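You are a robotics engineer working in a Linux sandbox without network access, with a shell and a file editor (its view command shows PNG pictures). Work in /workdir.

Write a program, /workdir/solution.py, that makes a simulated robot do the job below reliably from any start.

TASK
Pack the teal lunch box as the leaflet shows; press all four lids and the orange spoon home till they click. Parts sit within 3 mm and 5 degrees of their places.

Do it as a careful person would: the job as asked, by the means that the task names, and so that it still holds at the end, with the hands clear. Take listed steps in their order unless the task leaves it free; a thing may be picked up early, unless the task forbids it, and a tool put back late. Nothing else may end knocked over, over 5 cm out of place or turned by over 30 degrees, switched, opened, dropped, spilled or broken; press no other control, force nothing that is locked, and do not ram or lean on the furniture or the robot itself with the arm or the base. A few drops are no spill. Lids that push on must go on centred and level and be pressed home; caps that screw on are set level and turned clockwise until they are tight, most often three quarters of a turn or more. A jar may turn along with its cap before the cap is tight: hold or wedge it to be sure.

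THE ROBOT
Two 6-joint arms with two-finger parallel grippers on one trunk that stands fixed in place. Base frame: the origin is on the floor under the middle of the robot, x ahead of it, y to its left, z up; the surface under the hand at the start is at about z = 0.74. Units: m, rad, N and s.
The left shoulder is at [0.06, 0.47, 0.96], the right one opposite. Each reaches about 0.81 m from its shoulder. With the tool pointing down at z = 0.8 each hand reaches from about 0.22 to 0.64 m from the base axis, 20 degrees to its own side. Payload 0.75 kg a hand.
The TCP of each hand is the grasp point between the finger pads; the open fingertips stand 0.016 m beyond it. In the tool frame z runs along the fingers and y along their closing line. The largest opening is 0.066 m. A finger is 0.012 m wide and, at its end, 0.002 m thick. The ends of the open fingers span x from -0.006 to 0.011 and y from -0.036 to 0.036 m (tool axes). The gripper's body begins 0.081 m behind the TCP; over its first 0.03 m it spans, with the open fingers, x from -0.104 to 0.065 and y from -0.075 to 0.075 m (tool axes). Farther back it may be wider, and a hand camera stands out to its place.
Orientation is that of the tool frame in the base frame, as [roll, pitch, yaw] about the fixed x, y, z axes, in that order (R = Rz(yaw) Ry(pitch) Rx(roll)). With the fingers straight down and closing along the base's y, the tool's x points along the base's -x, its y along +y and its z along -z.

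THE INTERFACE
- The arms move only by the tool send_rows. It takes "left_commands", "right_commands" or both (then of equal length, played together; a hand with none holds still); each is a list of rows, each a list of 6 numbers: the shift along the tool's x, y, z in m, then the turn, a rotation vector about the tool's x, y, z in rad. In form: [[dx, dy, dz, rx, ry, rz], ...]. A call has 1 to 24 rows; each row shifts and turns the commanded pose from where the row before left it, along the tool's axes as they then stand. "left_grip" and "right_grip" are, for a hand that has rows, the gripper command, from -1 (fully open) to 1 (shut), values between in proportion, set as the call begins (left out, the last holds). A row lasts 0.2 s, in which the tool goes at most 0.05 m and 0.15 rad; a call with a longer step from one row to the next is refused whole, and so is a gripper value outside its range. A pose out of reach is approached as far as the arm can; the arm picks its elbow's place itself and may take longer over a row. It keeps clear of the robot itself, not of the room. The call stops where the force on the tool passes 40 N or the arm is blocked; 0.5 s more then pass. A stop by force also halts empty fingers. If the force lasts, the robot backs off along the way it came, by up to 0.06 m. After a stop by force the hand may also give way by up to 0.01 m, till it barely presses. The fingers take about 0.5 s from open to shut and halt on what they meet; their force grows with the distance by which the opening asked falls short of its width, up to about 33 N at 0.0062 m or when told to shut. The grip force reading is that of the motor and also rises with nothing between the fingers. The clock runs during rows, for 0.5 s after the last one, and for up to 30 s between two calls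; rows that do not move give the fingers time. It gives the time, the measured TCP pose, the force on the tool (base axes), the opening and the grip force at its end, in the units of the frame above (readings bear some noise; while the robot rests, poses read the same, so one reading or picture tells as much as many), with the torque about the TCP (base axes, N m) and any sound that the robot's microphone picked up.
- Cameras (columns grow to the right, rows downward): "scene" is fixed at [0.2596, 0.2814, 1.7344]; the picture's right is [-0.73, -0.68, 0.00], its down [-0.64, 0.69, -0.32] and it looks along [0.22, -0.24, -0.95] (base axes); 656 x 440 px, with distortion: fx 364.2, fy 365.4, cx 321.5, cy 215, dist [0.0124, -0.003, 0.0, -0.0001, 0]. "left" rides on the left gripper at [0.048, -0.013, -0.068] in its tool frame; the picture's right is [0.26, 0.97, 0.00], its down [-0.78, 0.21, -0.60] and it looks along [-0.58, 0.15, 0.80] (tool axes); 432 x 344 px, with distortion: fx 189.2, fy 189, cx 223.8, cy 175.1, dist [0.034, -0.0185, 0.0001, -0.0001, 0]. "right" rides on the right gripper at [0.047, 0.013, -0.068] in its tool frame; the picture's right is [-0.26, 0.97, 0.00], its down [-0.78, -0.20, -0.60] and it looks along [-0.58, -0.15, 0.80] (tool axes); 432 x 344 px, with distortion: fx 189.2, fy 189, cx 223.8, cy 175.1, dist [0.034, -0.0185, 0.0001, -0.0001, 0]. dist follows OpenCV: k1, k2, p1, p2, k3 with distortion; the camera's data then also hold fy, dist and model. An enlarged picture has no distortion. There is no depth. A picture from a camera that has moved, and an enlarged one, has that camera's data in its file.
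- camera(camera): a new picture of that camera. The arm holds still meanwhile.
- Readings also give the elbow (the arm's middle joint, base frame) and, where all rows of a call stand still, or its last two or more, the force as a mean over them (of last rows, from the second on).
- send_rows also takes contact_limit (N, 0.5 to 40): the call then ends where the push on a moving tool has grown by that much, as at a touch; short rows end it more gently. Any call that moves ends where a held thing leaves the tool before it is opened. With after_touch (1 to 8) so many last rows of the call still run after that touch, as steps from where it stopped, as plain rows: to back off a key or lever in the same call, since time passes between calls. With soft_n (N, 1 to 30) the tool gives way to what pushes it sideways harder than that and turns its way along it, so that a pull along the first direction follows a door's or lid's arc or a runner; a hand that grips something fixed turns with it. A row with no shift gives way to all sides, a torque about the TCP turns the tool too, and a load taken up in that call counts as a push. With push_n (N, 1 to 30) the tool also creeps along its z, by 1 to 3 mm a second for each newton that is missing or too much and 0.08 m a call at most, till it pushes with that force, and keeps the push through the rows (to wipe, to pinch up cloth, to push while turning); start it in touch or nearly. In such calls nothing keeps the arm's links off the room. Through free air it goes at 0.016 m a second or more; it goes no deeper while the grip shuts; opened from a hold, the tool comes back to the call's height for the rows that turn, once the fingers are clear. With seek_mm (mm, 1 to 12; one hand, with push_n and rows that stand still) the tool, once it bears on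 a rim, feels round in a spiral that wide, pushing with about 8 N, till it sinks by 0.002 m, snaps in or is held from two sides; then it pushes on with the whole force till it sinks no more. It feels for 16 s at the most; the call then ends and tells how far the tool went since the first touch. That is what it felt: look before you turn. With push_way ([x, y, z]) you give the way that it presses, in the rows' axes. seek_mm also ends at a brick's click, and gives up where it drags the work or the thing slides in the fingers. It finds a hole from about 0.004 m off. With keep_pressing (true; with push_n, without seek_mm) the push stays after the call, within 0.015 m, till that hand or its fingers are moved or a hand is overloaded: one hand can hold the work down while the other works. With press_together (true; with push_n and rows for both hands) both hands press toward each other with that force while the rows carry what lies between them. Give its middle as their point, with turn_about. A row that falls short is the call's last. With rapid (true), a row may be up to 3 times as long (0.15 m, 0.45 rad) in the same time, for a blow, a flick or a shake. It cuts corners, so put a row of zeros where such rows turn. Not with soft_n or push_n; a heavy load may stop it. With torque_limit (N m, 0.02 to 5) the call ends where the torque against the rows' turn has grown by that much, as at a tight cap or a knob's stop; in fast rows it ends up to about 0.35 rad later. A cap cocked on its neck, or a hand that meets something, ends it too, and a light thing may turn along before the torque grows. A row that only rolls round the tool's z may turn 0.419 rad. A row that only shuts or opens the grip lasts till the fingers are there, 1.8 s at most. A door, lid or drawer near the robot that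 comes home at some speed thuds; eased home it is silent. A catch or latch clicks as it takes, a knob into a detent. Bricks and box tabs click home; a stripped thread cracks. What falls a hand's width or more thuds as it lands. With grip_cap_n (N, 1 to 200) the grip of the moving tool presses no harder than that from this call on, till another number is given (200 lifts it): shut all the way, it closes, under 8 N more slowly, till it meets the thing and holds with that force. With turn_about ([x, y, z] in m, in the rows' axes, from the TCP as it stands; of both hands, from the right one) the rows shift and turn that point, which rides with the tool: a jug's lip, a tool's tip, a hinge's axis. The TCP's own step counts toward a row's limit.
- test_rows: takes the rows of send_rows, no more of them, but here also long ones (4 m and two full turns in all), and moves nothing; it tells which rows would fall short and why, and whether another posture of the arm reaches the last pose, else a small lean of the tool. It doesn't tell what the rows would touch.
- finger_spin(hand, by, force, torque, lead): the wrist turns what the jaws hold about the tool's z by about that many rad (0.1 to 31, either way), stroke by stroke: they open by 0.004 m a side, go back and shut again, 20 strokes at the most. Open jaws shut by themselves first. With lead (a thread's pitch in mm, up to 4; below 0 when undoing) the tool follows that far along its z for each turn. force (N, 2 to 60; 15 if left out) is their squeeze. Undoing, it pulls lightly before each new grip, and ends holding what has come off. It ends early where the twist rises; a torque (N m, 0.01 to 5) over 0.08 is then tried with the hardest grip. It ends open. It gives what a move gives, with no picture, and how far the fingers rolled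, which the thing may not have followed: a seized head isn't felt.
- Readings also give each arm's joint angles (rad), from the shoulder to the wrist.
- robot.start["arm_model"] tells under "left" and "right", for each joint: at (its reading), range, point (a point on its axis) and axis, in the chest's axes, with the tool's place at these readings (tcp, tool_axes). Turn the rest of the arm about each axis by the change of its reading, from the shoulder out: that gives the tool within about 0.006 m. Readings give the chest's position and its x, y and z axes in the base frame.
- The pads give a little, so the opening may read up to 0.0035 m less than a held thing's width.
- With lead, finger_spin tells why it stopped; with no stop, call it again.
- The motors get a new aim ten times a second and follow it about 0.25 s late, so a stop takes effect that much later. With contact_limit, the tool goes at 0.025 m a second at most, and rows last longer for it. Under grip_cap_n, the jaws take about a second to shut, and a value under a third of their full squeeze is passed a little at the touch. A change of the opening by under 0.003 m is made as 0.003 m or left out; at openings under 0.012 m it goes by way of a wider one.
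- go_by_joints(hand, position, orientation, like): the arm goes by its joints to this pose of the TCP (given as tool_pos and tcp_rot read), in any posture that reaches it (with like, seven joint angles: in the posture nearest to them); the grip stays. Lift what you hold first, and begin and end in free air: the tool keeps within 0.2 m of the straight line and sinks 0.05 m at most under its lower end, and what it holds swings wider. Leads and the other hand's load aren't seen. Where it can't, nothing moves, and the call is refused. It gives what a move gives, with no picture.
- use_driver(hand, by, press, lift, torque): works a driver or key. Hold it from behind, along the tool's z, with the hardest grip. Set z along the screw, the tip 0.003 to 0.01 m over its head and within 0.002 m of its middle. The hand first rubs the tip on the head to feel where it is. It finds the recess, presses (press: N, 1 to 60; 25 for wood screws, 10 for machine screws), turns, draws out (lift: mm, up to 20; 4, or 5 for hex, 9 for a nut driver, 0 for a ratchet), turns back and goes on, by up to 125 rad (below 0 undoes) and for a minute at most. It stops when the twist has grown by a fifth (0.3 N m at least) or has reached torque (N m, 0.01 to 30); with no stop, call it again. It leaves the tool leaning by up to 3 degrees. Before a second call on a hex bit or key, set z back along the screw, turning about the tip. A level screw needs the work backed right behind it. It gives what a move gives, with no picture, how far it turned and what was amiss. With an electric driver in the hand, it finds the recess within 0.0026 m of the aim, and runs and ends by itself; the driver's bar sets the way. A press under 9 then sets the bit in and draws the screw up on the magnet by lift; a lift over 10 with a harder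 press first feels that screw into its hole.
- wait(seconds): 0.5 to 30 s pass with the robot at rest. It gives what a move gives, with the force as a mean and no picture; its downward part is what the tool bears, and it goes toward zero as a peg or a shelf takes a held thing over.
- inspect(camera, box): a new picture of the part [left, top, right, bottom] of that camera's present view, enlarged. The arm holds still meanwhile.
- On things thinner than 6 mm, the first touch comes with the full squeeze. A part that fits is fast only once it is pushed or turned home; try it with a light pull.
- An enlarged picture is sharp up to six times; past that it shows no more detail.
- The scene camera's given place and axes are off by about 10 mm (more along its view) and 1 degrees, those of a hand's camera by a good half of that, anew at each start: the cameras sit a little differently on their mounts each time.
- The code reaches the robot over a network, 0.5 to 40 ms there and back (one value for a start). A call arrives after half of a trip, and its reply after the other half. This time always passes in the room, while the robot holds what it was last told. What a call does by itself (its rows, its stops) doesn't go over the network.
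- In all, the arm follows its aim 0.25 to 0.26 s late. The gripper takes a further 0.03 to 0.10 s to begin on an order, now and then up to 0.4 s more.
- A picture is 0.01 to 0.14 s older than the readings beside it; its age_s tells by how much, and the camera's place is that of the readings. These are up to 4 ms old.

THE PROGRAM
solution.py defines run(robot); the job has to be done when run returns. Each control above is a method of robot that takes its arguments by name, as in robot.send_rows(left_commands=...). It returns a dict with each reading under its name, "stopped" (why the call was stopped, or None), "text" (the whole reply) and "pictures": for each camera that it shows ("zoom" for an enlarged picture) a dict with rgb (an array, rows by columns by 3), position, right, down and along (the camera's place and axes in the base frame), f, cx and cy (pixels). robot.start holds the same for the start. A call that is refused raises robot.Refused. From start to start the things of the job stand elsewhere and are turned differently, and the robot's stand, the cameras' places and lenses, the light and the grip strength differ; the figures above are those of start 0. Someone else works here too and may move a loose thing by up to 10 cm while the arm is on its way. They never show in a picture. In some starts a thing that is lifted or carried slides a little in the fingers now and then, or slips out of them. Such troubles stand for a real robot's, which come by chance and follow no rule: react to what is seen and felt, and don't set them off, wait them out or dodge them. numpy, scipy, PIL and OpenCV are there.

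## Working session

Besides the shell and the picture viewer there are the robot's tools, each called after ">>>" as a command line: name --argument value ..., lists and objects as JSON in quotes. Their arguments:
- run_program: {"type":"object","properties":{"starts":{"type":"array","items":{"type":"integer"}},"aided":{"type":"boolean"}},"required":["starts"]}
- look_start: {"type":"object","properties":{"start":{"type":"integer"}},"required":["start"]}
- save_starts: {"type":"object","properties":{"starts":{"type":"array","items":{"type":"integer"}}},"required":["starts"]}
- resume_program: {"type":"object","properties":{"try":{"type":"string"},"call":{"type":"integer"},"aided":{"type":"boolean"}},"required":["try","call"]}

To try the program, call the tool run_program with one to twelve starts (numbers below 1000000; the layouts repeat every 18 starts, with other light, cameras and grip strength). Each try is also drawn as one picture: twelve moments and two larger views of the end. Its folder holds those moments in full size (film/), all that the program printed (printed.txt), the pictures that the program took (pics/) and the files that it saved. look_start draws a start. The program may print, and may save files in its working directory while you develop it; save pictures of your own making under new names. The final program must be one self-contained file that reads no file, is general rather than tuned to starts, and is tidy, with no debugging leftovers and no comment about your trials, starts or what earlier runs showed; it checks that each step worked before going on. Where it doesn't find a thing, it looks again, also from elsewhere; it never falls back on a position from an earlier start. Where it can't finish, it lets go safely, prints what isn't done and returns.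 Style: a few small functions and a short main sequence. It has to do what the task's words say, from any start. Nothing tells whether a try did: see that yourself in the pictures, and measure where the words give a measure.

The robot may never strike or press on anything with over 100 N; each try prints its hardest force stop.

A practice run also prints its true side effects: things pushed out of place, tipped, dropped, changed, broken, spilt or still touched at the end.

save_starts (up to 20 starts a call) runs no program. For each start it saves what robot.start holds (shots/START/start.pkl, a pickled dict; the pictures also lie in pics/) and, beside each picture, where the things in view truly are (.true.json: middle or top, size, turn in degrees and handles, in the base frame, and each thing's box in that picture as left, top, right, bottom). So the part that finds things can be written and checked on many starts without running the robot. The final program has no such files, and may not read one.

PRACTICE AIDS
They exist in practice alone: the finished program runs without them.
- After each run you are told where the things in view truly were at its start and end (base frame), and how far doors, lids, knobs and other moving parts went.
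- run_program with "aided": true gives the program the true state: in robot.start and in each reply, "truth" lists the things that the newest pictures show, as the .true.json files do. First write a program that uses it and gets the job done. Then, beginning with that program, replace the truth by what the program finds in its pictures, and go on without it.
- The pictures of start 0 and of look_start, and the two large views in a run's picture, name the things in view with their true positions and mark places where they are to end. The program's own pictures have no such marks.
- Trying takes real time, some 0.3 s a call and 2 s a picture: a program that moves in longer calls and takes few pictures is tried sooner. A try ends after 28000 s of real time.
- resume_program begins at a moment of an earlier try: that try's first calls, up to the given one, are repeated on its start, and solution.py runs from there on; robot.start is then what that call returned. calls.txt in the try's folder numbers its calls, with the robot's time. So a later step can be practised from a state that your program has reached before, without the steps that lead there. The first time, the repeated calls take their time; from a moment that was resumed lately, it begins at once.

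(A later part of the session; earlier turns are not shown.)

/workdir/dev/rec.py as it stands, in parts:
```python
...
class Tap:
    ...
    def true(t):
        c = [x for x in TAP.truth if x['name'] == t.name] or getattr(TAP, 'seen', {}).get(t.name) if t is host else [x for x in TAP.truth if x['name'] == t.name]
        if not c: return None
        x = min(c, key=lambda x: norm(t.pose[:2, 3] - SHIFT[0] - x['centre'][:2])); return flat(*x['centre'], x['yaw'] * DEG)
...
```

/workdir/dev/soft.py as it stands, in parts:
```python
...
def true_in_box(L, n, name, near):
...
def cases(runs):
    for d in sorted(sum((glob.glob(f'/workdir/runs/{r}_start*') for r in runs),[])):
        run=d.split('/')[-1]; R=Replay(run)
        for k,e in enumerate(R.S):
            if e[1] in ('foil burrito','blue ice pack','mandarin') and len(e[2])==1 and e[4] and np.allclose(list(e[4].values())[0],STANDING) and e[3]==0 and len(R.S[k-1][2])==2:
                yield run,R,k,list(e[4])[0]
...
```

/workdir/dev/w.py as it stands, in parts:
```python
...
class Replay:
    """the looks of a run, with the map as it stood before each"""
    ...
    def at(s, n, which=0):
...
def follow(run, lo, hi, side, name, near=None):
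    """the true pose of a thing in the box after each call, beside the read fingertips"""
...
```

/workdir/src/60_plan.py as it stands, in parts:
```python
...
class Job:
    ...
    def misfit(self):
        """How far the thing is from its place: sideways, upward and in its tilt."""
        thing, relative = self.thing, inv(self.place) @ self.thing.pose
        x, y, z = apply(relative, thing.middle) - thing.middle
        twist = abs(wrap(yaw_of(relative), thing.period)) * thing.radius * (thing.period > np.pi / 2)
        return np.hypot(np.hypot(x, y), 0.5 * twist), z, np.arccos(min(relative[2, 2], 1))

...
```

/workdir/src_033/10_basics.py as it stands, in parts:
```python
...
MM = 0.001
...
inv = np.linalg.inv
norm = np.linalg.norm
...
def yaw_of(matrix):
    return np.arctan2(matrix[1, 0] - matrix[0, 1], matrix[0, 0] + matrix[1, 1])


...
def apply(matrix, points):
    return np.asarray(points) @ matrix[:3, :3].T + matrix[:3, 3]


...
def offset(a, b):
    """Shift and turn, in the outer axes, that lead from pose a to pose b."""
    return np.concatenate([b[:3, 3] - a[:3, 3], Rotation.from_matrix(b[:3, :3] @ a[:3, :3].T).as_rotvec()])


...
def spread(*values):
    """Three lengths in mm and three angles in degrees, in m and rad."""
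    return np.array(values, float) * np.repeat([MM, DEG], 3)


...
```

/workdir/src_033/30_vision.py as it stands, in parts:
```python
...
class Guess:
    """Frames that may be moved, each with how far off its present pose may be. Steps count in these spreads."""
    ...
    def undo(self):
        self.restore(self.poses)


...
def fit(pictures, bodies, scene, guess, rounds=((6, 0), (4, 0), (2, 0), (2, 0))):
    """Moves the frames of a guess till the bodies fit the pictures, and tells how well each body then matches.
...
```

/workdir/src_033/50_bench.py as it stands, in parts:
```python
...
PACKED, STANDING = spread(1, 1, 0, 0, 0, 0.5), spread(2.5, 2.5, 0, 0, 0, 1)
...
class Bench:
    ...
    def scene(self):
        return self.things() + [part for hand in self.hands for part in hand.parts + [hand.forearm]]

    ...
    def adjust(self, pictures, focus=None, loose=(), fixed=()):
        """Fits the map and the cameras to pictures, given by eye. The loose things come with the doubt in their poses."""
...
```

```bash
cd /workdir; awk '/fetch foil burrito/{f=1} f' runs/034_start61/log.txt | sed -E 's/ (greguapot|redsalpot|yelquepot|grepotlid|redpotlid|yelpotlid|lunboxlid|oraspo|boa|tra|shodiv|londiv):[0-9.]+\/[0-9]+//g' | cut -c1-240 | head -50
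```

```text
[514 873 1120] fetch foil burrito
[514 873 1120] choose_grip foil burrito
[514 873 1120]   choose_grip -> ('[ 0.  0. 19.] [-12.   0.  -0.]', '[-12.   0.  -0.]') cpu 0.0
[515 875 1122]   grip l 65.9 -> 66.0 0.1
[518 883 1127]   swoop travel l [ 0.73  1.78 -1.54  0.24 -0.    0.29]
[519 883 1128]   look l [ 5.27  2.84  4.29  0.7  -0.79 -0.28] foibur:0.71/56 foibur:0.72/28
[522 891 1135]   swoop 3 [ 0.73 -0.34  0.24 -1.06 -1.03  0.52] dq [ 4.13 -1.15  3.25]
[523 891 1138]   look l [-0.44 -0.79 -0.6  -0.23  0.03 -0.19] foibur:0.64/71 foibur:0.46/21
[524 893 1139]   grip l 47.0 -> 47.1 0.1
[526 895 1141]   lower True [-0.57  0.41  1.25 -0.58 -0.2   0.03]
[527 898 1144]   grip l 0.0 -> 35.0 3.2
[528 901 1149] deliver foil burrito
[528 901 1149] choose_seat foil burrito
[528 901 1149]   choose_seat -> (0, np.float64(34.4)) cpu 0.0
[530 907 1157]   swoop travel l [-1.62  2.05 -4.64  0.41  0.39 -0.06]
[532 907 1163]   look l [ 2.62  1.91  2.5  -1.2  -0.84  1.17] r [ 0.02 -0.12  0.26  0.01 -0.03 -0.03] tealunbox:0.83/196 foibur:0.64/127 bluicepac:0.74/39 fin:0.74/27 fin:0.69/35
[532 907 1163]     in hand [10.55  0.04 40.03] [-179.93  -12.99 -179.77]  in box [-53.58 -51.25  83.02  -0.71   0.6    1.05] true [-53.69 -51.52  72.  ] yaw -179 tilt [2, 1] map-true [0.3  0.5  0.12]
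[532 907 1164] choose_seat foil burrito
[532 907 1164]   choose_seat -> (0, np.float64(29.6)) cpu 0.0
[534 916 1175]   swoop 2 [ 1.16 -0.35  0.58 -0.46 -0.37 -0.29] dq [ -3.34 -15.72  -2.18]
[536 916 1179]   look l [-0.03 -0.5   0.04 -0.17 -0.18 -0.3 ] r [ 0.1   0.2  -0.16 -0.    0.03  0.06] tealunbox:0.77/172 foibur:0.63/120 bluicepac:0.81/22 fin:0.78/23 fin:0.73/33
[536 916 1180]     in hand [11.07  0.13 39.76] [-179.65  -13.72 -180.  ]  in box [-52.11 -55.62  58.27  -0.61   0.22  -0.56] true [-52.05 -55.68  47.  ] yaw -180 tilt [2, 1] map-true [0.01 0.25 0.37]
[538 923 1188]   swoop 2 [ 0.75 -0.73 -1.23  0.01 -0.17  0.16] dq [-4.44 -8.56  6.61]
[539 927 1192]   swoop 1 [ 0.08 -0.99 -2.87 -0.04  0.04  0.01] dq [ -0.29 -11.84   2.78]
[543 938 1207]   swoop 4 [ 0.02 -1.22  0.21  0.   -0.07 -0.01] dq [-1.93 -4.8   2.9 ]
[544 943 1214]   swoop 1 [ 0.65 -0.92 -0.3   0.09 -0.16 -0.03] dq [-4.2  -4.98  2.81]
[546 943 1217]   look l [-0.6  -0.24  0.37  0.1   0.13 -0.12] r [ 0.13  0.17 -0.37 -0.03  0.    0.04] tealunbox:0.77/141 foibur:0.62/111 bluicepac:0.73/11 fin:0.56/23 fin:0.46/31
[546 943 1217]     in hand [ 6.18 -0.93 38.21] [-179.22  -14.75 -179.86]  in box [-49.   -56.53  37.95   0.52   0.88  -0.24] true [-53.05 -55.59  24.  ] yaw -180 tilt [2, 1] map-true [ 4.33 -1.1   3.04]
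[548 950 1227]   swoop 2 [ 0.97  0.61  1.2   0.28 -0.15  0.18] dq [-5.28  0.59  4.93]
[549 954 1232]   swoop 1 [-0.12  0.37  0.04  0.13 -0.27 -0.02] dq [-7.47 -9.14  6.54]
[551 954 1236]   look l [ 0.12 -0.28  0.13 -0.06 -0.08  0.06] r [-0.04 -0.07 -0.13 -0.01  0.01 -0.04] tealunbox:0.81/147 foibur:0.58/109 fin:0.67/23 fin:0.40/31
[551 954 1236]     in hand [ 6.97 -1.   38.07] [-179.41  -14.67 -179.53]  in box [-53.48 -53.98  35.31  -0.11  -0.42   0.01] true [-56.86 -53.25  21.  ] yaw -179 tilt [2, 1] map-true [ 3.24 -0.7   3.41]
[552 957 1239]   grip l 39.0 -> 39.1 0.0
[555 962 1243]   grip l 65.9 -> 66.0 0.0
[557 962 1246]   look l [ 0.12  0.59 -0.15 -0.19  0.04  0.02] r [-0.03  0.18  0.19  0.   -0.02  0.04] tealunbox:0.78/173 foibur:0.73/79 bluicepac:0.82/18
[560 971 1256]   swoop travel l [ 0.2   0.93 -0.1   0.4  -0.14 -0.13]
[561 971 1257]   look l [ 2.57  2.13  1.21 -0.11 -0.68  1.56] tealunbox:0.66/100 foibur:0.80/40
[561 971 1257] END foil burrito [5.14 0.   0.  ] done true [-57.67 -51.25  -7.  ] yaw -180 tilt [2, 2] map-true [0.71 0.45 0.4 ]
[561 971 1257] choose_stand 
[561 971 1258]   choose_stand -> (array([377.18,  32.93]), 5, None) cpu 0.7
[561 971 1258] fetch foil burrito
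[561 971 1258] choose_grip foil burrito
[561 971 1258]   choose_grip -> ('[ 0.  0. 18.] [-0.  0. -0.]', '.] [-0.  0. -0.]') cpu 0.1
[562 974 1260]   grip l 65.9 -> 66.0 0.0
[564 978 1263]   swoop travel l [-1.66  0.51  1.39 -0.04  0.37  0.15]
[565 978 1264]   look l [ 1.6   0.09  0.13 -0.58  0.45 -1.  ] tealunbox:0.62/73 foibur:0.61/11 foibur:0.77/58 bluicepac:0.75/12 man:0.82/30
[567 984 1270]   swoop 2 [ 0.35 -0.67 -0.32 -0.53 -1.43  0.07] dq [ -6.12 -10.06   8.93]
[568 984 1271]   look l [ 0.43 -0.19  0.87 -0.1  -0.19 -0.35] tealunbox:0.84/34 foibur:0.76/10 foibur:0.88/71 man:0.60/36
[570 989 1275]   swoop 2 [ 2.43 -1.18  0.76 -0.57 -1.59 -0.24] dq [-6.73 -6.95  2.87]
[571 993 1278]   swoop 1 [-0.34  0.57 -1.45 -0.39 -1.35 -0.42] dq [ -7.19 -11.8   -0.49]
```

```bash
cd /workdir; ./show 034_start61 2 536l 536r 551l 551r; cp pics/a.png pics/b.png; ./p <<'EOF'
from w import *
follow('034_start61',549,557,'left','foil burrito')
EOF
```

```text
549 18 tip [0. 0. 0.] w 34.1 F [-1.06  5.11  0.  ] thing [-56.86 -53.25  50.  ] -179 t1 box [0.379, 0.032]
552 3 tip [ 0.3  -0.69  0.9 ] w 39.1 F [-1.03  5.54  0.6 ] thing [-57.67 -51.25  22.  ] -180 t2 box [0.378, 0.031]
553 7 tip [ 1.06 -3.55 17.12] w 39.1 F [ 1.72 -5.61 -1.3 ] thing [-57.67 -51.25  22.  ] -180 t2 box [0.378, 0.031]
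554 6 tip [ 0.8  -4.82 23.92] w 39.1 F [ 0.82  0.12 -1.5 ] thing [-57.67 -51.25  22.  ] -180 t2 box [0.378, 0.031]
555 3 tip [ 1.26 -7.49 26.54] w 66.0 F [ 0.75 -1.49 -1.6 ] thing [-57.67 -51.25  22.  ] -180 t2 box [0.378, 0.031]
```

View /workdir/pics/b.png

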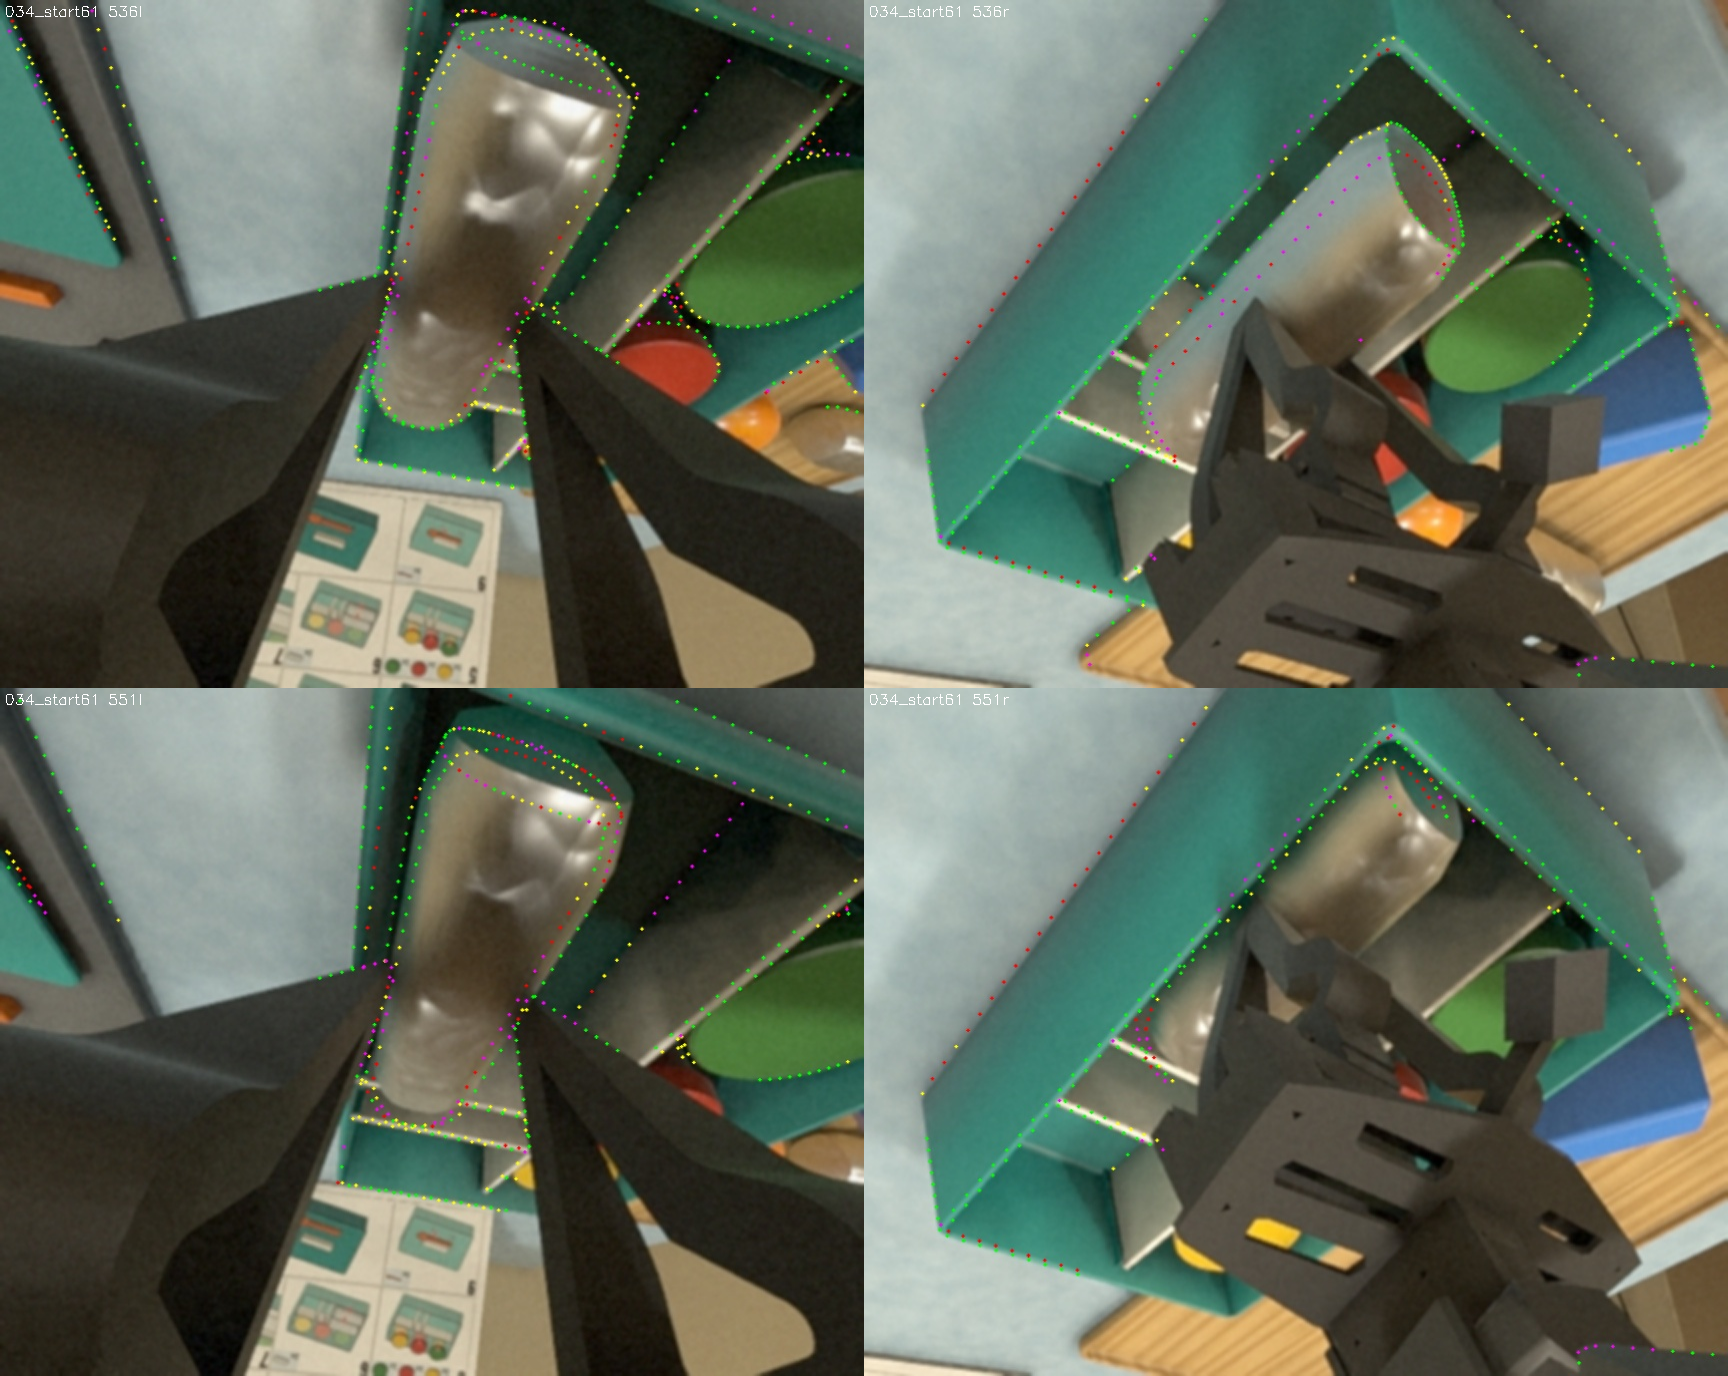

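```bash
cd /workdir; cat > dev/bur.py <<'EOF'
# looks at a held soft thing: as run, and with the load fixed at what was seen above the box
from w import *
from soft import true_in_box
import w
name=sys.argv[1]; hgt={'foil burrito':18,'blue ice pack':22.5,'mandarin':18.5}[name]*MM
rows=[]
for d in sorted(sum((glob.glob(f'/workdir/runs/{r}_start*') for r in sys.argv[2:]),[])):
    run=d.split('/')[-1]; R=Replay(run); seq=[]
    for k,e in enumerate(R.S[:-1]):
        load=e[-1]['hands'][0]['load']
        if e[1]==name and load is not None and len(e[2])==2 and e[3]==0: seq.append(k); continue
        if seq and e[1]==name and e[4] and len(e[2])==2 and e[3]==0:
            i=R.S[seq[0]][-1]['hands'][0]['load']; txt=''
            for j in seq:
                b,jobs,P,focus,loose=R.at(R.S[j][0],-1); t=b.kit[i]
                b.adjust(P,focus,loose); m=apply(inv(b.box.pose)@t.pose,(0,0,hgt)); tr=true_in_box(R.L,R.S[j][0],name,m[:2])
                if tr is None: continue
                h=apply(t.local,(0,0,hgt))/MM
                txt+=f' | z{(m[2]-hgt)/MM:.0f} h({h[0]:.1f},{h[1]:.1f},{h[2]:.1f}) e({(m-tr)[0]/MM:.1f},{(m-tr)[1]/MM:.1f})'
            end=true_in_box(R.L,R.S[k+1][0],name,m[:2]); seat=min((j.seat[:2,3] for j in jobs if j.thing.name==name),key=lambda s:norm(s-m[:2]))
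            if tr is not None and end is not None: print(run[2:].replace('start',''),txt,'| pos',((m[:2]-seat)/MM).round(1),'drop',((end-tr)[:2]/MM).round(1),'end',((end[:2]-seat)/MM).round(1),flush=True)
        if load is None: seq=[]
EOF
cd dev; (timeout 570 python3 bur.py "foil burrito" 034 > /tmp/b34.txt 2>&1 & timeout 570 python3 bur.py "foil burrito" 028 > /tmp/b28.txt 2>&1; wait); cat /tmp/b34.txt /tmp/b28.txt | cut -c1-330
```

```text
4_54  | z86 h(3.8,-0.1,15.9) e(-0.7,0.6) | z57 h(4.1,-0.2,16.0) e(-1.4,-0.3) | z41 h(4.0,-0.1,15.9) e(-1.2,-0.4) | pos [0.9 0.1] drop [0. 0.] end [2.  0.5]
4_54  | z87 h(3.9,-0.1,17.0) e(-0.7,0.3) | z50 h(4.1,-0.0,16.9) e(-0.2,0.2) | z33 h(3.8,-0.1,17.0) e(0.1,0.2) | pos [0.6 0.2] drop [-0.  1.] end [0.5 1. ]
4_55  | z86 h(4.1,0.1,16.1) e(-1.2,-0.1) | z57 h(4.1,-0.1,16.1) e(-0.7,-0.7) | z41 h(3.9,-0.0,16.1) e(-0.7,-0.1) | pos [ 0.4 -0.6] drop [-0.  1.] end [1.  0.4]
4_55  | z86 h(4.1,0.1,16.3) e(-1.6,-0.6) | z55 h(4.0,-0.0,16.1) e(-0.5,-0.2) | z31 h(3.7,-0.1,16.1) e(-1.1,-0.4) | pos [ 0.5 -0.4] drop [0. 0.] end [ 1.5 -0. ]
4_56  | z87 h(3.3,-0.1,16.6) e(-0.3,-0.0) | z57 h(3.7,-0.2,16.5) e(-0.4,0.7) | z41 h(3.7,-0.2,16.4) e(0.0,-0.2) | pos [0.2 0. ] drop [-0.1 -1. ] end [ 0.  -0.8]
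4_56  | z87 h(4.6,-0.2,16.8) e(-0.5,-0.0) | z53 h(4.8,-0.2,16.6) e(-0.7,0.3) | z33 h(4.7,-0.2,16.7) e(-0.2,-0.7) | z34 h(4.6,-0.3,16.6) e(-0.2,-0.0) | pos [-0.  0.] drop [0. 0.] end [0.2 0.1]
4_57  | z87 h(5.7,0.2,16.5) e(0.2,0.4) | z57 h(5.7,0.0,16.4) e(-0.5,-0.1) | z40 h(5.8,0.0,16.2) e(-0.4,-0.0) | pos [-0.1  0.5] drop [0. 0.] end [0.3 0.5]
4_57  | z86 h(3.9,0.1,16.3) e(-0.6,0.7) | z50 h(3.9,0.1,16.2) e(-0.3,0.6) | z30 h(3.6,0.1,16.4) e(0.2,0.4) | pos [0.  0.7] drop [ 1.  -0.1] end [0.8 0.2]
4_58  | z84 h(5.1,0.0,15.1) e(-2.2,0.9) | z58 h(4.5,-0.0,15.3) e(-1.1,1.5) | z43 h(4.4,-0.0,15.3) e(-1.3,1.5) | pos [-0.2 -0.3] drop [-0.2 -1. ] end [ 0.8 -2.7]
4_58  | z88 h(0.9,-0.0,16.0) e(-0.9,0.7) | z88 h(1.0,-0.0,16.0) e(-1.0,0.7) | z89 h(1.1,0.0,16.2) e(-1.1,1.0) | z89 h(1.1,0.0,16.2) e(-1.1,1.0) | z88 h(1.1,0.0,16.2) e(-0.6,1.2) | z50 h(0.8,0.0,16.0) e(-0.7,1.0) | z32 h(-0.2,0.0,16.1) e(0.2,1.0) | z31 h(-0.1,-0.0,16.1) e(0.3,1.6) | pos [-0.1  0. ] drop [0.2 1. ] end [-0.2 -0.6]
4_59  | z83 h(6.4,0.1,17.1) e(-0.4,-0.6) | z56 h(6.8,0.0,16.9) e(-1.2,0.3) | z41 h(6.8,0.0,16.8) e(-1.1,0.7) | pos [0.1 0. ] drop [0. 0.] end [ 1.2 -0.6]
4_59  | z84 h(4.5,0.0,17.1) e(-0.9,0.7) | z52 h(4.8,0.0,17.0) e(-0.4,0.5) | z28 h(4.3,-0.0,17.0) e(-0.4,-0.4) | pos [ 0.  -0.5] drop [ 0. -1.] end [ 0.4 -1.1]
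4_61  | z83 h(6.9,-0.5,21.5) e(0.0,0.0) | z59 h(7.4,-0.2,21.9) e(-0.5,0.0) | z38 h(1.6,-1.2,20.8) e(4.3,-1.2) | z35 h(2.4,-1.2,20.6) e(3.2,-0.7) | pos [-0.4  0.3] drop [-0.8  2. ] end [-4.5  3. ]
4_61  | z81 h(3.4,0.2,17.5) e(0.3,0.4) | z51 h(3.5,0.1,17.3) e(-0.2,0.2) | z28 h(3.2,0.1,17.4) e(-0.4,-0.3) | z31 h(3.2,0.1,17.6) e(-0.3,-0.0) | pos [-0.4  0.3] drop [-0.1 -1. ] end [-0.3 -0.7]
4_62  | z86 h(4.6,0.1,16.8) e(-0.0,0.5) | z58 h(5.1,0.3,17.0) e(-0.1,-0.1) | z40 h(5.3,0.3,16.8) e(-0.2,0.7) | pos [ 0.  -0.3] drop [0.1 1. ] end [ 0.3 -0. ]
8_106  | z85 h(3.4,-0.1,16.4) e(0.2,1.0) | z57 h(3.5,-0.0,16.5) e(-0.2,0.4) | z37 h(3.1,0.0,16.6) e(0.5,-0.7) | z37 h(3.4,0.0,16.6) e(0.1,-0.4) | z38 h(3.1,0.0,16.6) e(0.6,-0.7) | pos [ 0.8 -0.4] drop [0. 0.] end [0.2 0.3]
8_106  | z84 h(4.4,0.0,16.7) e(-0.5,-0.4) | z52 h(4.7,-0.0,16.7) e(-0.4,-0.5) | z30 h(4.0,-0.0,16.6) e(0.9,-0.7) | z29 h(3.9,-0.0,16.6) e(-0.2,-0.4) | pos [0.  0.4] drop [0. 0.] end [0.2 0.8]
8_111  | z84 h(4.7,0.2,17.0) e(-1.1,0.6) | z57 h(4.7,-0.1,16.6) e(-0.0,0.4) | z41 h(4.8,-0.0,16.8) e(-0.8,0.0) | pos [-0.5  0.1] drop [-1.  0.] end [-0.7  0.1]
8_111  | z85 h(3.7,0.0,19.2) e(0.0,0.7) | z53 h(3.8,0.0,19.2) e(-0.6,0.2) | z27 h(3.4,0.1,19.3) e(-0.2,0.9) | pos [-0.4 -0.4] drop [0. 0.] end [-0.3 -1.3]
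8_119  | z77 h(5.6,0.2,16.1) e(-0.0,-0.5) | z53 h(5.6,0.1,16.1) e(-1.0,-0.7) | z40 h(5.3,0.1,16.1) e(-0.5,-0.8) | z43 h(5.3,0.1,16.1) e(-0.9,-0.2) | pos [ 0.4 -0.3] drop [-0.9  1.1] end [0.3 1. ]
8_119  | z82 h(3.4,0.2,16.6) e(0.1,-0.5) | z50 h(3.2,0.2,16.4) e(-0.5,-0.4) | z30 h(3.2,0.2,16.5) e(-0.5,-0.5) | pos [-0.9  0.1] drop [-0.1 -1. ] end [-0.5 -0.4]
8_20  | z84 h(4.1,0.1,16.8) e(-1.1,0.6) | z57 h(4.3,0.0,16.9) e(-1.9,0.6) | z41 h(4.3,0.1,16.9) e(-1.8,1.1) | pos [0.4 0.3] drop [-1.  0.] end [ 1.2 -0.8]
8_20  | z84 h(4.2,-0.0,16.2) e(-0.9,0.9) | z52 h(4.3,-0.0,16.2) e(-1.3,0.9) | z30 h(4.0,-0.1,16.2) e(-0.7,0.1) | pos [ 0.3 -0.2] drop [0. 0.] end [ 1.  -0.3]
8_21  | z84 h(5.0,0.2,16.9) e(-1.0,1.0) | z57 h(5.2,-0.1,16.8) e(-0.3,0.3) | z39 h(5.2,-0.0,16.7) e(-0.3,0.4) | pos [-0.5 -0.1] drop [0. 0.] end [-0.2 -0.5]
8_21  | z89 h(5.0,-0.1,16.3) e(-0.4,-0.1) | z52 h(4.7,-0.1,16.0) e(-0.1,0.3) | z30 h(4.7,-0.1,16.2) e(0.1,-0.0) | pos [ 0.2 -0.3] drop [ 1.  -0.2] end [ 1.1 -0.5]
8_23  | z80 h(5.2,0.2,18.9) e(-0.7,0.8) | z57 h(5.0,0.1,19.5) e(-0.6,0.5) | z39 h(5.2,0.3,19.7) e(-0.8,0.7) | z38 h(5.1,0.2,19.3) e(-0.7,-0.1) | pos [-0.5  0.2] drop [0. 0.] end [0.2 0.3]
8_23  | z85 h(4.7,0.1,16.1) e(-0.9,0.8) | z49 h(4.7,0.1,15.8) e(-0.4,0.1) | z30 h(3.9,-0.0,15.9) e(0.6,0.2) | pos [0.8 0. ] drop [1. 0.] end [ 1.2 -0.2]
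8_28  | z81 h(2.6,0.2,17.6) e(0.1,-0.1) | z55 h(2.6,0.2,17.9) e(-0.1,-0.4) | z40 h(2.2,0.3,17.8) e(0.1,0.4) | z38 h(2.8,0.3,18.0) e(0.3,0.4) | z39 h(2.7,0.3,18.1) e(0.3,0.5) | pos [-0.5  0.1] drop [0.1 1. ] end [-0.7  0.6]
8_28  | z84 h(7.3,0.1,16.7) e(2.4,0.1) | z50 h(7.1,0.2,16.4) e(1.7,0.3) | z31 h(6.9,-0.5,15.2) e(1.5,0.5) | z29 h(6.4,-0.1,16.0) e(0.7,0.9) | z30 h(7.5,-0.5,14.9) e(2.4,1.2) | pos [0.1 0.7] drop [0. 0.] end [-2.3 -0.5]
8_31  | z86 h(4.2,-0.1,16.3) e(0.5,0.0) | z56 h(4.6,-0.0,16.1) e(-0.5,0.2) | z40 h(4.9,-0.0,16.1) e(-0.2,-0.2) | pos [-0.  -0.4] drop [0. 0.] end [ 0.2 -0.3]
8_31  | z85 h(4.9,0.1,17.2) e(-0.6,-0.4) | z52 h(4.9,0.0,16.9) e(-0.5,0.1) | z51 h(4.9,-0.0,16.9) e(-0.7,-0.4) | z30 h(4.6,-0.0,17.0) e(-0.3,0.2) | pos [0.8 0.5] drop [0.1 1. ] end [1.2 1.3]
```

```bash
cd /workdir; ./p <<'EOF'
from w import *
import collections
print([ (s, next(round(x['yaw']) for x in (lambda t: t if isinstance(t,list) else t.get('things',t))(json.load(open(glob.glob(f'/workdir/shots/{s}/pics/*scene.true.json')[0]))) if x['name']=='long divider')) for s in range(18)])
for d in sorted(glob.glob('/workdir/runs/034_*')):
    run=d.split('/')[-1]; R=Replay(run)
    k=next(k for k,e in enumerate(R.S) if e[2]==['right'] and e[-1]['frames'][2][2] and e[-1]['names'][2]=='long divider')
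    n=R.S[k][0]; b,jobs,P,focus,loose=R.at(n,-1); t=jobs[0].thing; l=t.local; out=[]
    if np.sin(yaw_of(t.pose))>0: l=l@at(yaw=180)
    for pl in (l,l@at(yaw=180)):
        t.local=pl; g=Guess({t:STANDING,**{e.tool:e.spread() for e in P}}); m=fit(P.values(),[t],b.scene(),g)[t]; g.undo(); out.append((m.merit,m.all_hits,m.all_count))
    print(run,n,[tuple(map(float,o)) for o in out])
R=Replay('034_start55')
for n in (641,653,665):
    e=[x for x in R.S if x[0]>=n][0]; b,jobs,*_=R.at(e[0]); t=jobs[11].thing; print(e[0],t.found,t.parent and t.parent.name,offset(np.eye(4),inv(b.box.pose)@t.pose)/U, np.array(jobs[11].misfit())/U[[0,0,3]])
EOF
```

```text
[(0, -85), (1, -87), (2, -93), (3, -87), (4, -89), (5, -86), (6, -94), (7, -87), (8, -92), (9, -92), (10, -94), (11, -92), (12, -87), (13, -86), (14, -89), (15, -96), (16, -91), (17, -91)]
034_start54 24 [(35.5, 46.0, 67.0), (35.5, 42.0, 55.0)]
034_start55 24 [(55.5, 59.0, 66.0), (33.5, 42.0, 59.0)]
034_start56 21 [(17.0, 33.0, 65.0), (8.5, 25.0, 58.0)]
034_start57 27 [(52.5, 57.0, 66.0), (23.5, 35.0, 58.0)]
034_start58 27 [(23.0, 37.0, 65.0), (19.0, 32.0, 58.0)]
034_start59 27 [(28.5, 41.0, 66.0), (17.5, 30.0, 55.0)]
034_start61 24 [(42.5, 51.0, 68.0), (28.0, 37.0, 55.0)]
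034_start62 27 [(44.0, 51.0, 65.0), (25.0, 36.0, 58.0)]
034_start64 27 [(21.5, 37.0, 68.0), (14.0, 29.0, 59.0)]
034_start67 27 [(50.0, 55.0, 65.0), (41.5, 47.0, 58.0)]
034_start70 33 [(47.0, 53.0, 65.0), (44.5, 49.0, 58.0)]
034_start71 21 [(50.0, 55.0, 65.0), (41.5, 47.0, 58.0)]
641 False teal lunch box [ 19.4  -31.28   4.     0.     0.    93.99] [ 3.14 -0.3   0.  ]
655 False teal lunch box [ 16.75 -28.89   4.    -0.    -0.   -90.16] [ 6.37 -0.3   0.  ]
667 False teal lunch box [ 26.99 -30.73   4.     0.     0.    91.93] [ 5.33 -0.3   0.  ]
```

```bash
cd /workdir; f() { sed -E 's/ (greguapot|redsalpot|yelquepot|grepotlid|redpotlid|yelpotlid|boa|tra|shodiv|londiv|bluicepac|man):[0-9.]+\/[0-9]+//g' | cut -c1-230; }; awk -F'[[ ]' '$2>=548 && $2<=566' runs/034_start58/log.txt | f; echo; awk -F'[[ ]' '$2>=450 && $2<=490' runs/034_start71/log.txt | f
```

```text
[548 901 1099]   swoop 2 [ 1.78 -0.37  0.44  0.09 -1.65 -0.07] dq [-6.79 -4.64  7.38]
[549 901 1100]   look l [-0.01  0.57 -0.49  0.06 -0.    0.08] tealunbox:0.58/10 foibur:0.87/66
[550 903 1101]   grip l 47.0 -> 47.1 0.0
[552 905 1103]   lower True [ 0.7  -0.09  0.51  0.22 -0.63  0.66]
[553 908 1105]   grip l 0.0 -> 35.0 3.8
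[554 911 1110] deliver foil burrito
[554 911 1110] choose_seat foil burrito
[554 911 1111]   choose_seat -> (0, np.float64(28.7)) cpu 0.0
[556 916 1117]   swoop travel l [-3.06 -1.07 -2.52 -0.02  0.2  -0.15]
[558 916 1122]   look l [-1.02 -0.19  0.84 -0.08  0.19 -0.  ] r [ 0.01  0.07  0.06 -0.03 -0.01  0.07] tealunbox:0.85/256 lunboxlid:0.78/14 foibur:0.76/66 foibur:0.61/105 oraspo:0.77/22 fin:0.76/37 fin:0.65/33
[558 916 1122]     in hand [ 0.68  0.01 34.  ] [-179.9     0.71 -179.77]  in box [-49.91 -14.98  87.62  -0.3   -0.72  -0.54] true [-49.22 -15.55  76.  ] yaw -0 tilt [1, 2] map-true [-0.91  0.66  0.72]
[558 916 1123] SLID [ 1.94 -0.08 -0.49 -0.   -0.8   0.28]
[558 916 1125]   look l [-0.27  0.36  0.45 -0.03 -0.    0.02] r [ 0.26 -0.37 -0.33 -0.13 -0.02 -0.12] tealunbox:0.85/256 lunboxlid:0.78/14 foibur:0.76/66 foibur:0.61/105 oraspo:0.77/22 fin:0.78/37 fin:0.65/33
[558 916 1125]     in hand [ 0.71  0.01 34.04] [-179.89    0.85 -179.71]  in box [-49.91 -14.96  87.57  -0.29  -0.86  -0.6 ] true [-49.22 -15.55  76.  ] yaw -0 tilt [1, 2] map-true [-0.96  0.69  0.67]
[558 916 1125] TROUBLE foil burrito: the foil burrito has slid in the fingers
[559 922 1131] deliver foil burrito
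[559 922 1131] choose_seat foil burrito
[559 922 1131]   choose_seat -> (0, np.float64(24.8)) cpu 0.0
[561 926 1135]   swoop travel l [-0.1   2.02 -1.01  0.26 -0.22 -0.17]
[563 926 1139]   look l [ 0.    0.19  0.06 -0.06  0.01 -0.07] r [ 0.03 -0.1   0.02  0.01  0.    0.03] tealunbox:0.82/258 lunboxlid:0.78/14 foibur:0.78/63 foibur:0.64/104 oraspo:0.77/22 fin:0.78/36 fin:0.69/32
[563 926 1139]     in hand [ 0.52  0.05 34.19] [-179.84    0.87 -179.59]  in box [-55.23 -10.14  88.9    0.3    0.12  -0.38] true [-54.32 -11.19  78.  ] yaw -0 tilt [2, 2] map-true [-0.87  0.96  0.  ]
[563 926 1139] SLID [ 1.89 -0.08 -0.53 -0.03 -0.75  0.24]
[563 926 1142]   look l [-0.24  0.44  0.35 -0.04  0.    0.  ] r [ 0.26 -0.47 -0.27 -0.12 -0.   -0.1 ] tealunbox:0.81/258 lunboxlid:0.78/14 foibur:0.78/63 foibur:0.62/104 oraspo:0.77/22 fin:0.76/37 fin:0.69/32
[563 926 1142]     in hand [ 0.81  0.11 34.18] [-179.77    0.9  -179.62]  in box [-55.5  -10.06  88.84   0.36   0.1   -0.36] true [-54.32 -11.19  78.  ] yaw -0 tilt [2, 2] map-true [-1.15  1.02 -0.06]
[563 926 1142] TROUBLE foil burrito: the foil burrito has slid in the fingers
[564 932 1148] deliver foil burrito
[564 932 1148] choose_seat foil burrito
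[564 932 1148]   choose_seat -> (0, np.float64(24.7)) cpu 0.0
[566 936 1154]   swoop travel l [-1.79  1.16 -2.5  -0.01  0.32  0.41]

[450 716 875]   look l [ 0.12 -0.18  0.01 -0.03 -0.05  0.06] r [-0.06  0.07 -0.08  0.01 -0.01 -0.01] tealunbox:0.80/236 foibur:0.60/19 foibur:0.63/23
[450 716 875] END yellow pot lid [0. 0. 0.] done true [69.56 43.6  13.  ] yaw -11 tilt [0] map-true [ 0.28  0.76 -0.1 ]
[450 716 875] choose_stand 
[450 716 876]   choose_stand -> (array([356.72,  16.41]), 2, None) cpu 0.6
[450 716 876] fetch foil burrito
[450 716 876] choose_grip foil burrito
[450 716 876]   choose_grip -> ('[ 0.    0.   18.83] [10.  0. -0.]', '3] [10.  0. -0.]') cpu 0.0
[451 718 878]   grip l 65.9 -> 66.1 0.1
[453 723 881]   swoop travel l [-1.39 -0.25 -0.11 -0.17  0.26  0.2 ]
[454 723 883]   look l [ 0.25  1.6   0.73 -0.32  0.04 -1.01] foibur:0.63/54 foibur:0.67/29
[456 729 887]   swoop 2 [ 1.72 -1.73 -0.3  -0.64 -1.91  0.67] dq [ 8.26 -7.45  5.26]
[457 733 890]   swoop 1 [ 0.09  0.66  0.69 -0.5  -1.86  0.79] dq [ 4.35 -5.77  5.5 ]
[458 733 892]   look l [-0.42 -1.41  0.5  -0.2  -0.09 -0.05] foibur:0.65/70 foibur:0.66/31
[459 735 893]   grip l 47.0 -> 47.0 0.1
[461 737 894]   lower True [-0.36 -0.54 -0.04 -0.37 -0.35  0.42]
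[462 740 897]   grip l 0.0 -> 35.0 3.4
[463 742 901] TROUBLE foil burrito: the foil burrito lay against something, and has to be laid flat first
[464 744 903] put_back foil burrito
[464 744 903] deliver foil burrito
[464 744 903] choose_seat foil burrito
[464 744 903]   choose_seat -> (0, np.float64(0.0)) cpu 0.0
[466 747 906]   swoop travel l [-2.   -0.35 -1.   -0.22  0.15  0.19]
[468 747 909]   look l [ 0.83  1.63 -2.92  0.3  -0.55  0.12] r [ 0.02 -0.16 -0.11  0.12  0.13  0.01] tealunbox:0.88/94 foibur:0.29/113 foibur:0.65/36 fin:0.81/28 fin:0.58/34
[468 747 909]     in hand [ 2.4  -0.23 34.7 ] [-179.86    9.79  179.67]  in box [-10.41 360.37  64.12   0.28  -0.19   0.27] true [ -6.35 362.44  50.  ] yaw -180 tilt [2, 36] map-true [-4.11 -2.16  3.22]
[468 747 909] SLID [-13.14   0.22   1.89   0.08 -25.1    0.35]
[468 747 911]   look l [-0.14  0.75 -0.08 -0.16  0.01 -0.05] r [ 0.25 -0.44 -0.04  0.05 -0.04 -0.04] tealunbox:0.88/94 foibur:0.59/103 foibur:0.66/36 fin:0.76/30 fin:0.58/34
[468 747 911]     in hand [-10.51   0.26  37.48] [-179.77   36.82 -179.23]  in box [  1.33 361.8   59.17  -0.16 -27.26  -0.65] true [ -6.35 362.44  50.  ] yaw -180 tilt [2, 36] map-true [-0.56 -0.54 -3.73]
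[468 747 911] TROUBLE foil burrito: the foil burrito has slid in the fingers
[469 751 916] deliver foil burrito
[469 751 916] choose_seat foil burrito
[469 751 917]   choose_seat -> (180, np.float64(28.5)) cpu 0.0
[472 760 927]   swoop travel l [-0.2   2.22 -2.89  0.47 -0.03 -0.1 ]
[474 760 930]   look l [ 1.95 -4.77  6.49 -0.31 -1.48  1.22] r [ 0.21  0.16  0.09 -0.09 -0.1   0.03] tealunbox:0.85/140 lunboxlid:0.89/70 foibur:0.49/112 oraspo:0.86/40 fin:0.86/38 fin:0.39/19
[474 760 930]     in hand [-13.53  -0.02  38.29] [-179.62   40.34 -179.4 ]  in box [ -53.44  -56.07   91.49   -3.1    -0.28 -178.81] true [-51.99 -56.22  83.  ] yaw 1 tilt [2, 7] map-true [-0.82  0.22 -2.43]
[474 760 931] choose_seat foil burrito
[474 760 931]   choose_seat -> (180, np.float64(28.4)) cpu 0.0
[476 768 940]   swoop 2 [-0.15 -0.   -1.98 -0.05 -0.05  0.02] dq [-2.71 -3.77  5.47]
[478 768 942]   look l [ 0.07  0.21  0.43 -0.28  0.19 -0.32] r [-0.   -0.1   0.03  0.04 -0.    0.04] tealunbox:0.62/145 lunboxlid:0.87/78 foibur:0.58/102 oraspo:0.84/27 fin:0.73/37 fin:0.35/19
[478 768 942]     in hand [-12.63  -0.02  36.15] [-179.93   45.13 -179.74]  in box [-53.98 -54.48  58.37   7.49   0.32 179.65] true [-52.96 -55.19  48.  ] yaw 0 tilt [2, 5] map-true [ 0.48  0.77 -0.6 ]
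[479 772 947]    !! {'left hand out of reach, approached as far as the arm can': "row 8 (row 8: the arm would meet the robot's body; short by 0.001 m and 0.052 rad)"} []
[480 772 948] TROUBLE foil burrito: the left arm fell short: out of reach
[481 774 950] put_back foil burrito
[481 774 950] deliver foil burrito
[481 774 950] choose_seat foil burrito
[481 774 950]   choose_seat -> (0, np.float64(38.4)) cpu 0.0
[484 783 961]   swoop travel l [-2.79  1.72 -0.83  0.19  0.6  -0.26]
[486 783 964]   look l [-0.05  0.61  5.37  1.19  0.85 -0.43] r [ 0.26  0.01 -0.1   0.02  0.05  0.05] tealunbox:0.89/97 foibur:0.68/101 foibur:0.61/52 fin:0.79/24 fin:0.80/26
[486 783 964]     in hand [-12.67   0.09  36.34] [ 179.9    45.74 -179.83]  in box [-11.66 363.68  79.21   1.35   0.96  -1.14] true [ -9.28 364.55  68.  ] yaw 179 tilt [2, 1] map-true [-2.08 -1.29  0.3 ]
[486 783 965] choose_seat foil burrito
[486 783 965]   choose_seat -> (0, np.float64(39.0)) cpu 0.0
[488 790 971]   swoop 2 [ 0.06 -0.76 -0.03 -0.45 -0.06  0.06] dq [ 5.26 -1.82 -5.96]
[490 790 974]   look l [-0.48  0.24 -0.15  0.07  0.2  -0.04] r [ 0.05 -0.04  0.09  0.   -0.04 -0.03] tealunbox:0.87/95 foibur:0.71/106 foibur:0.62/60 fin:0.79/29 fin:0.75/36
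[490 790 974]     in hand [-12.69   0.16  36.38] [ 179.82   45.65 -179.81]  in box [ -8.78 359.47  48.96  -0.44   0.22  -0.55] true [ -6.42 360.44  38.  ] yaw -180 tilt [2, 1] map-true [-2.29 -0.83  0.06]
```

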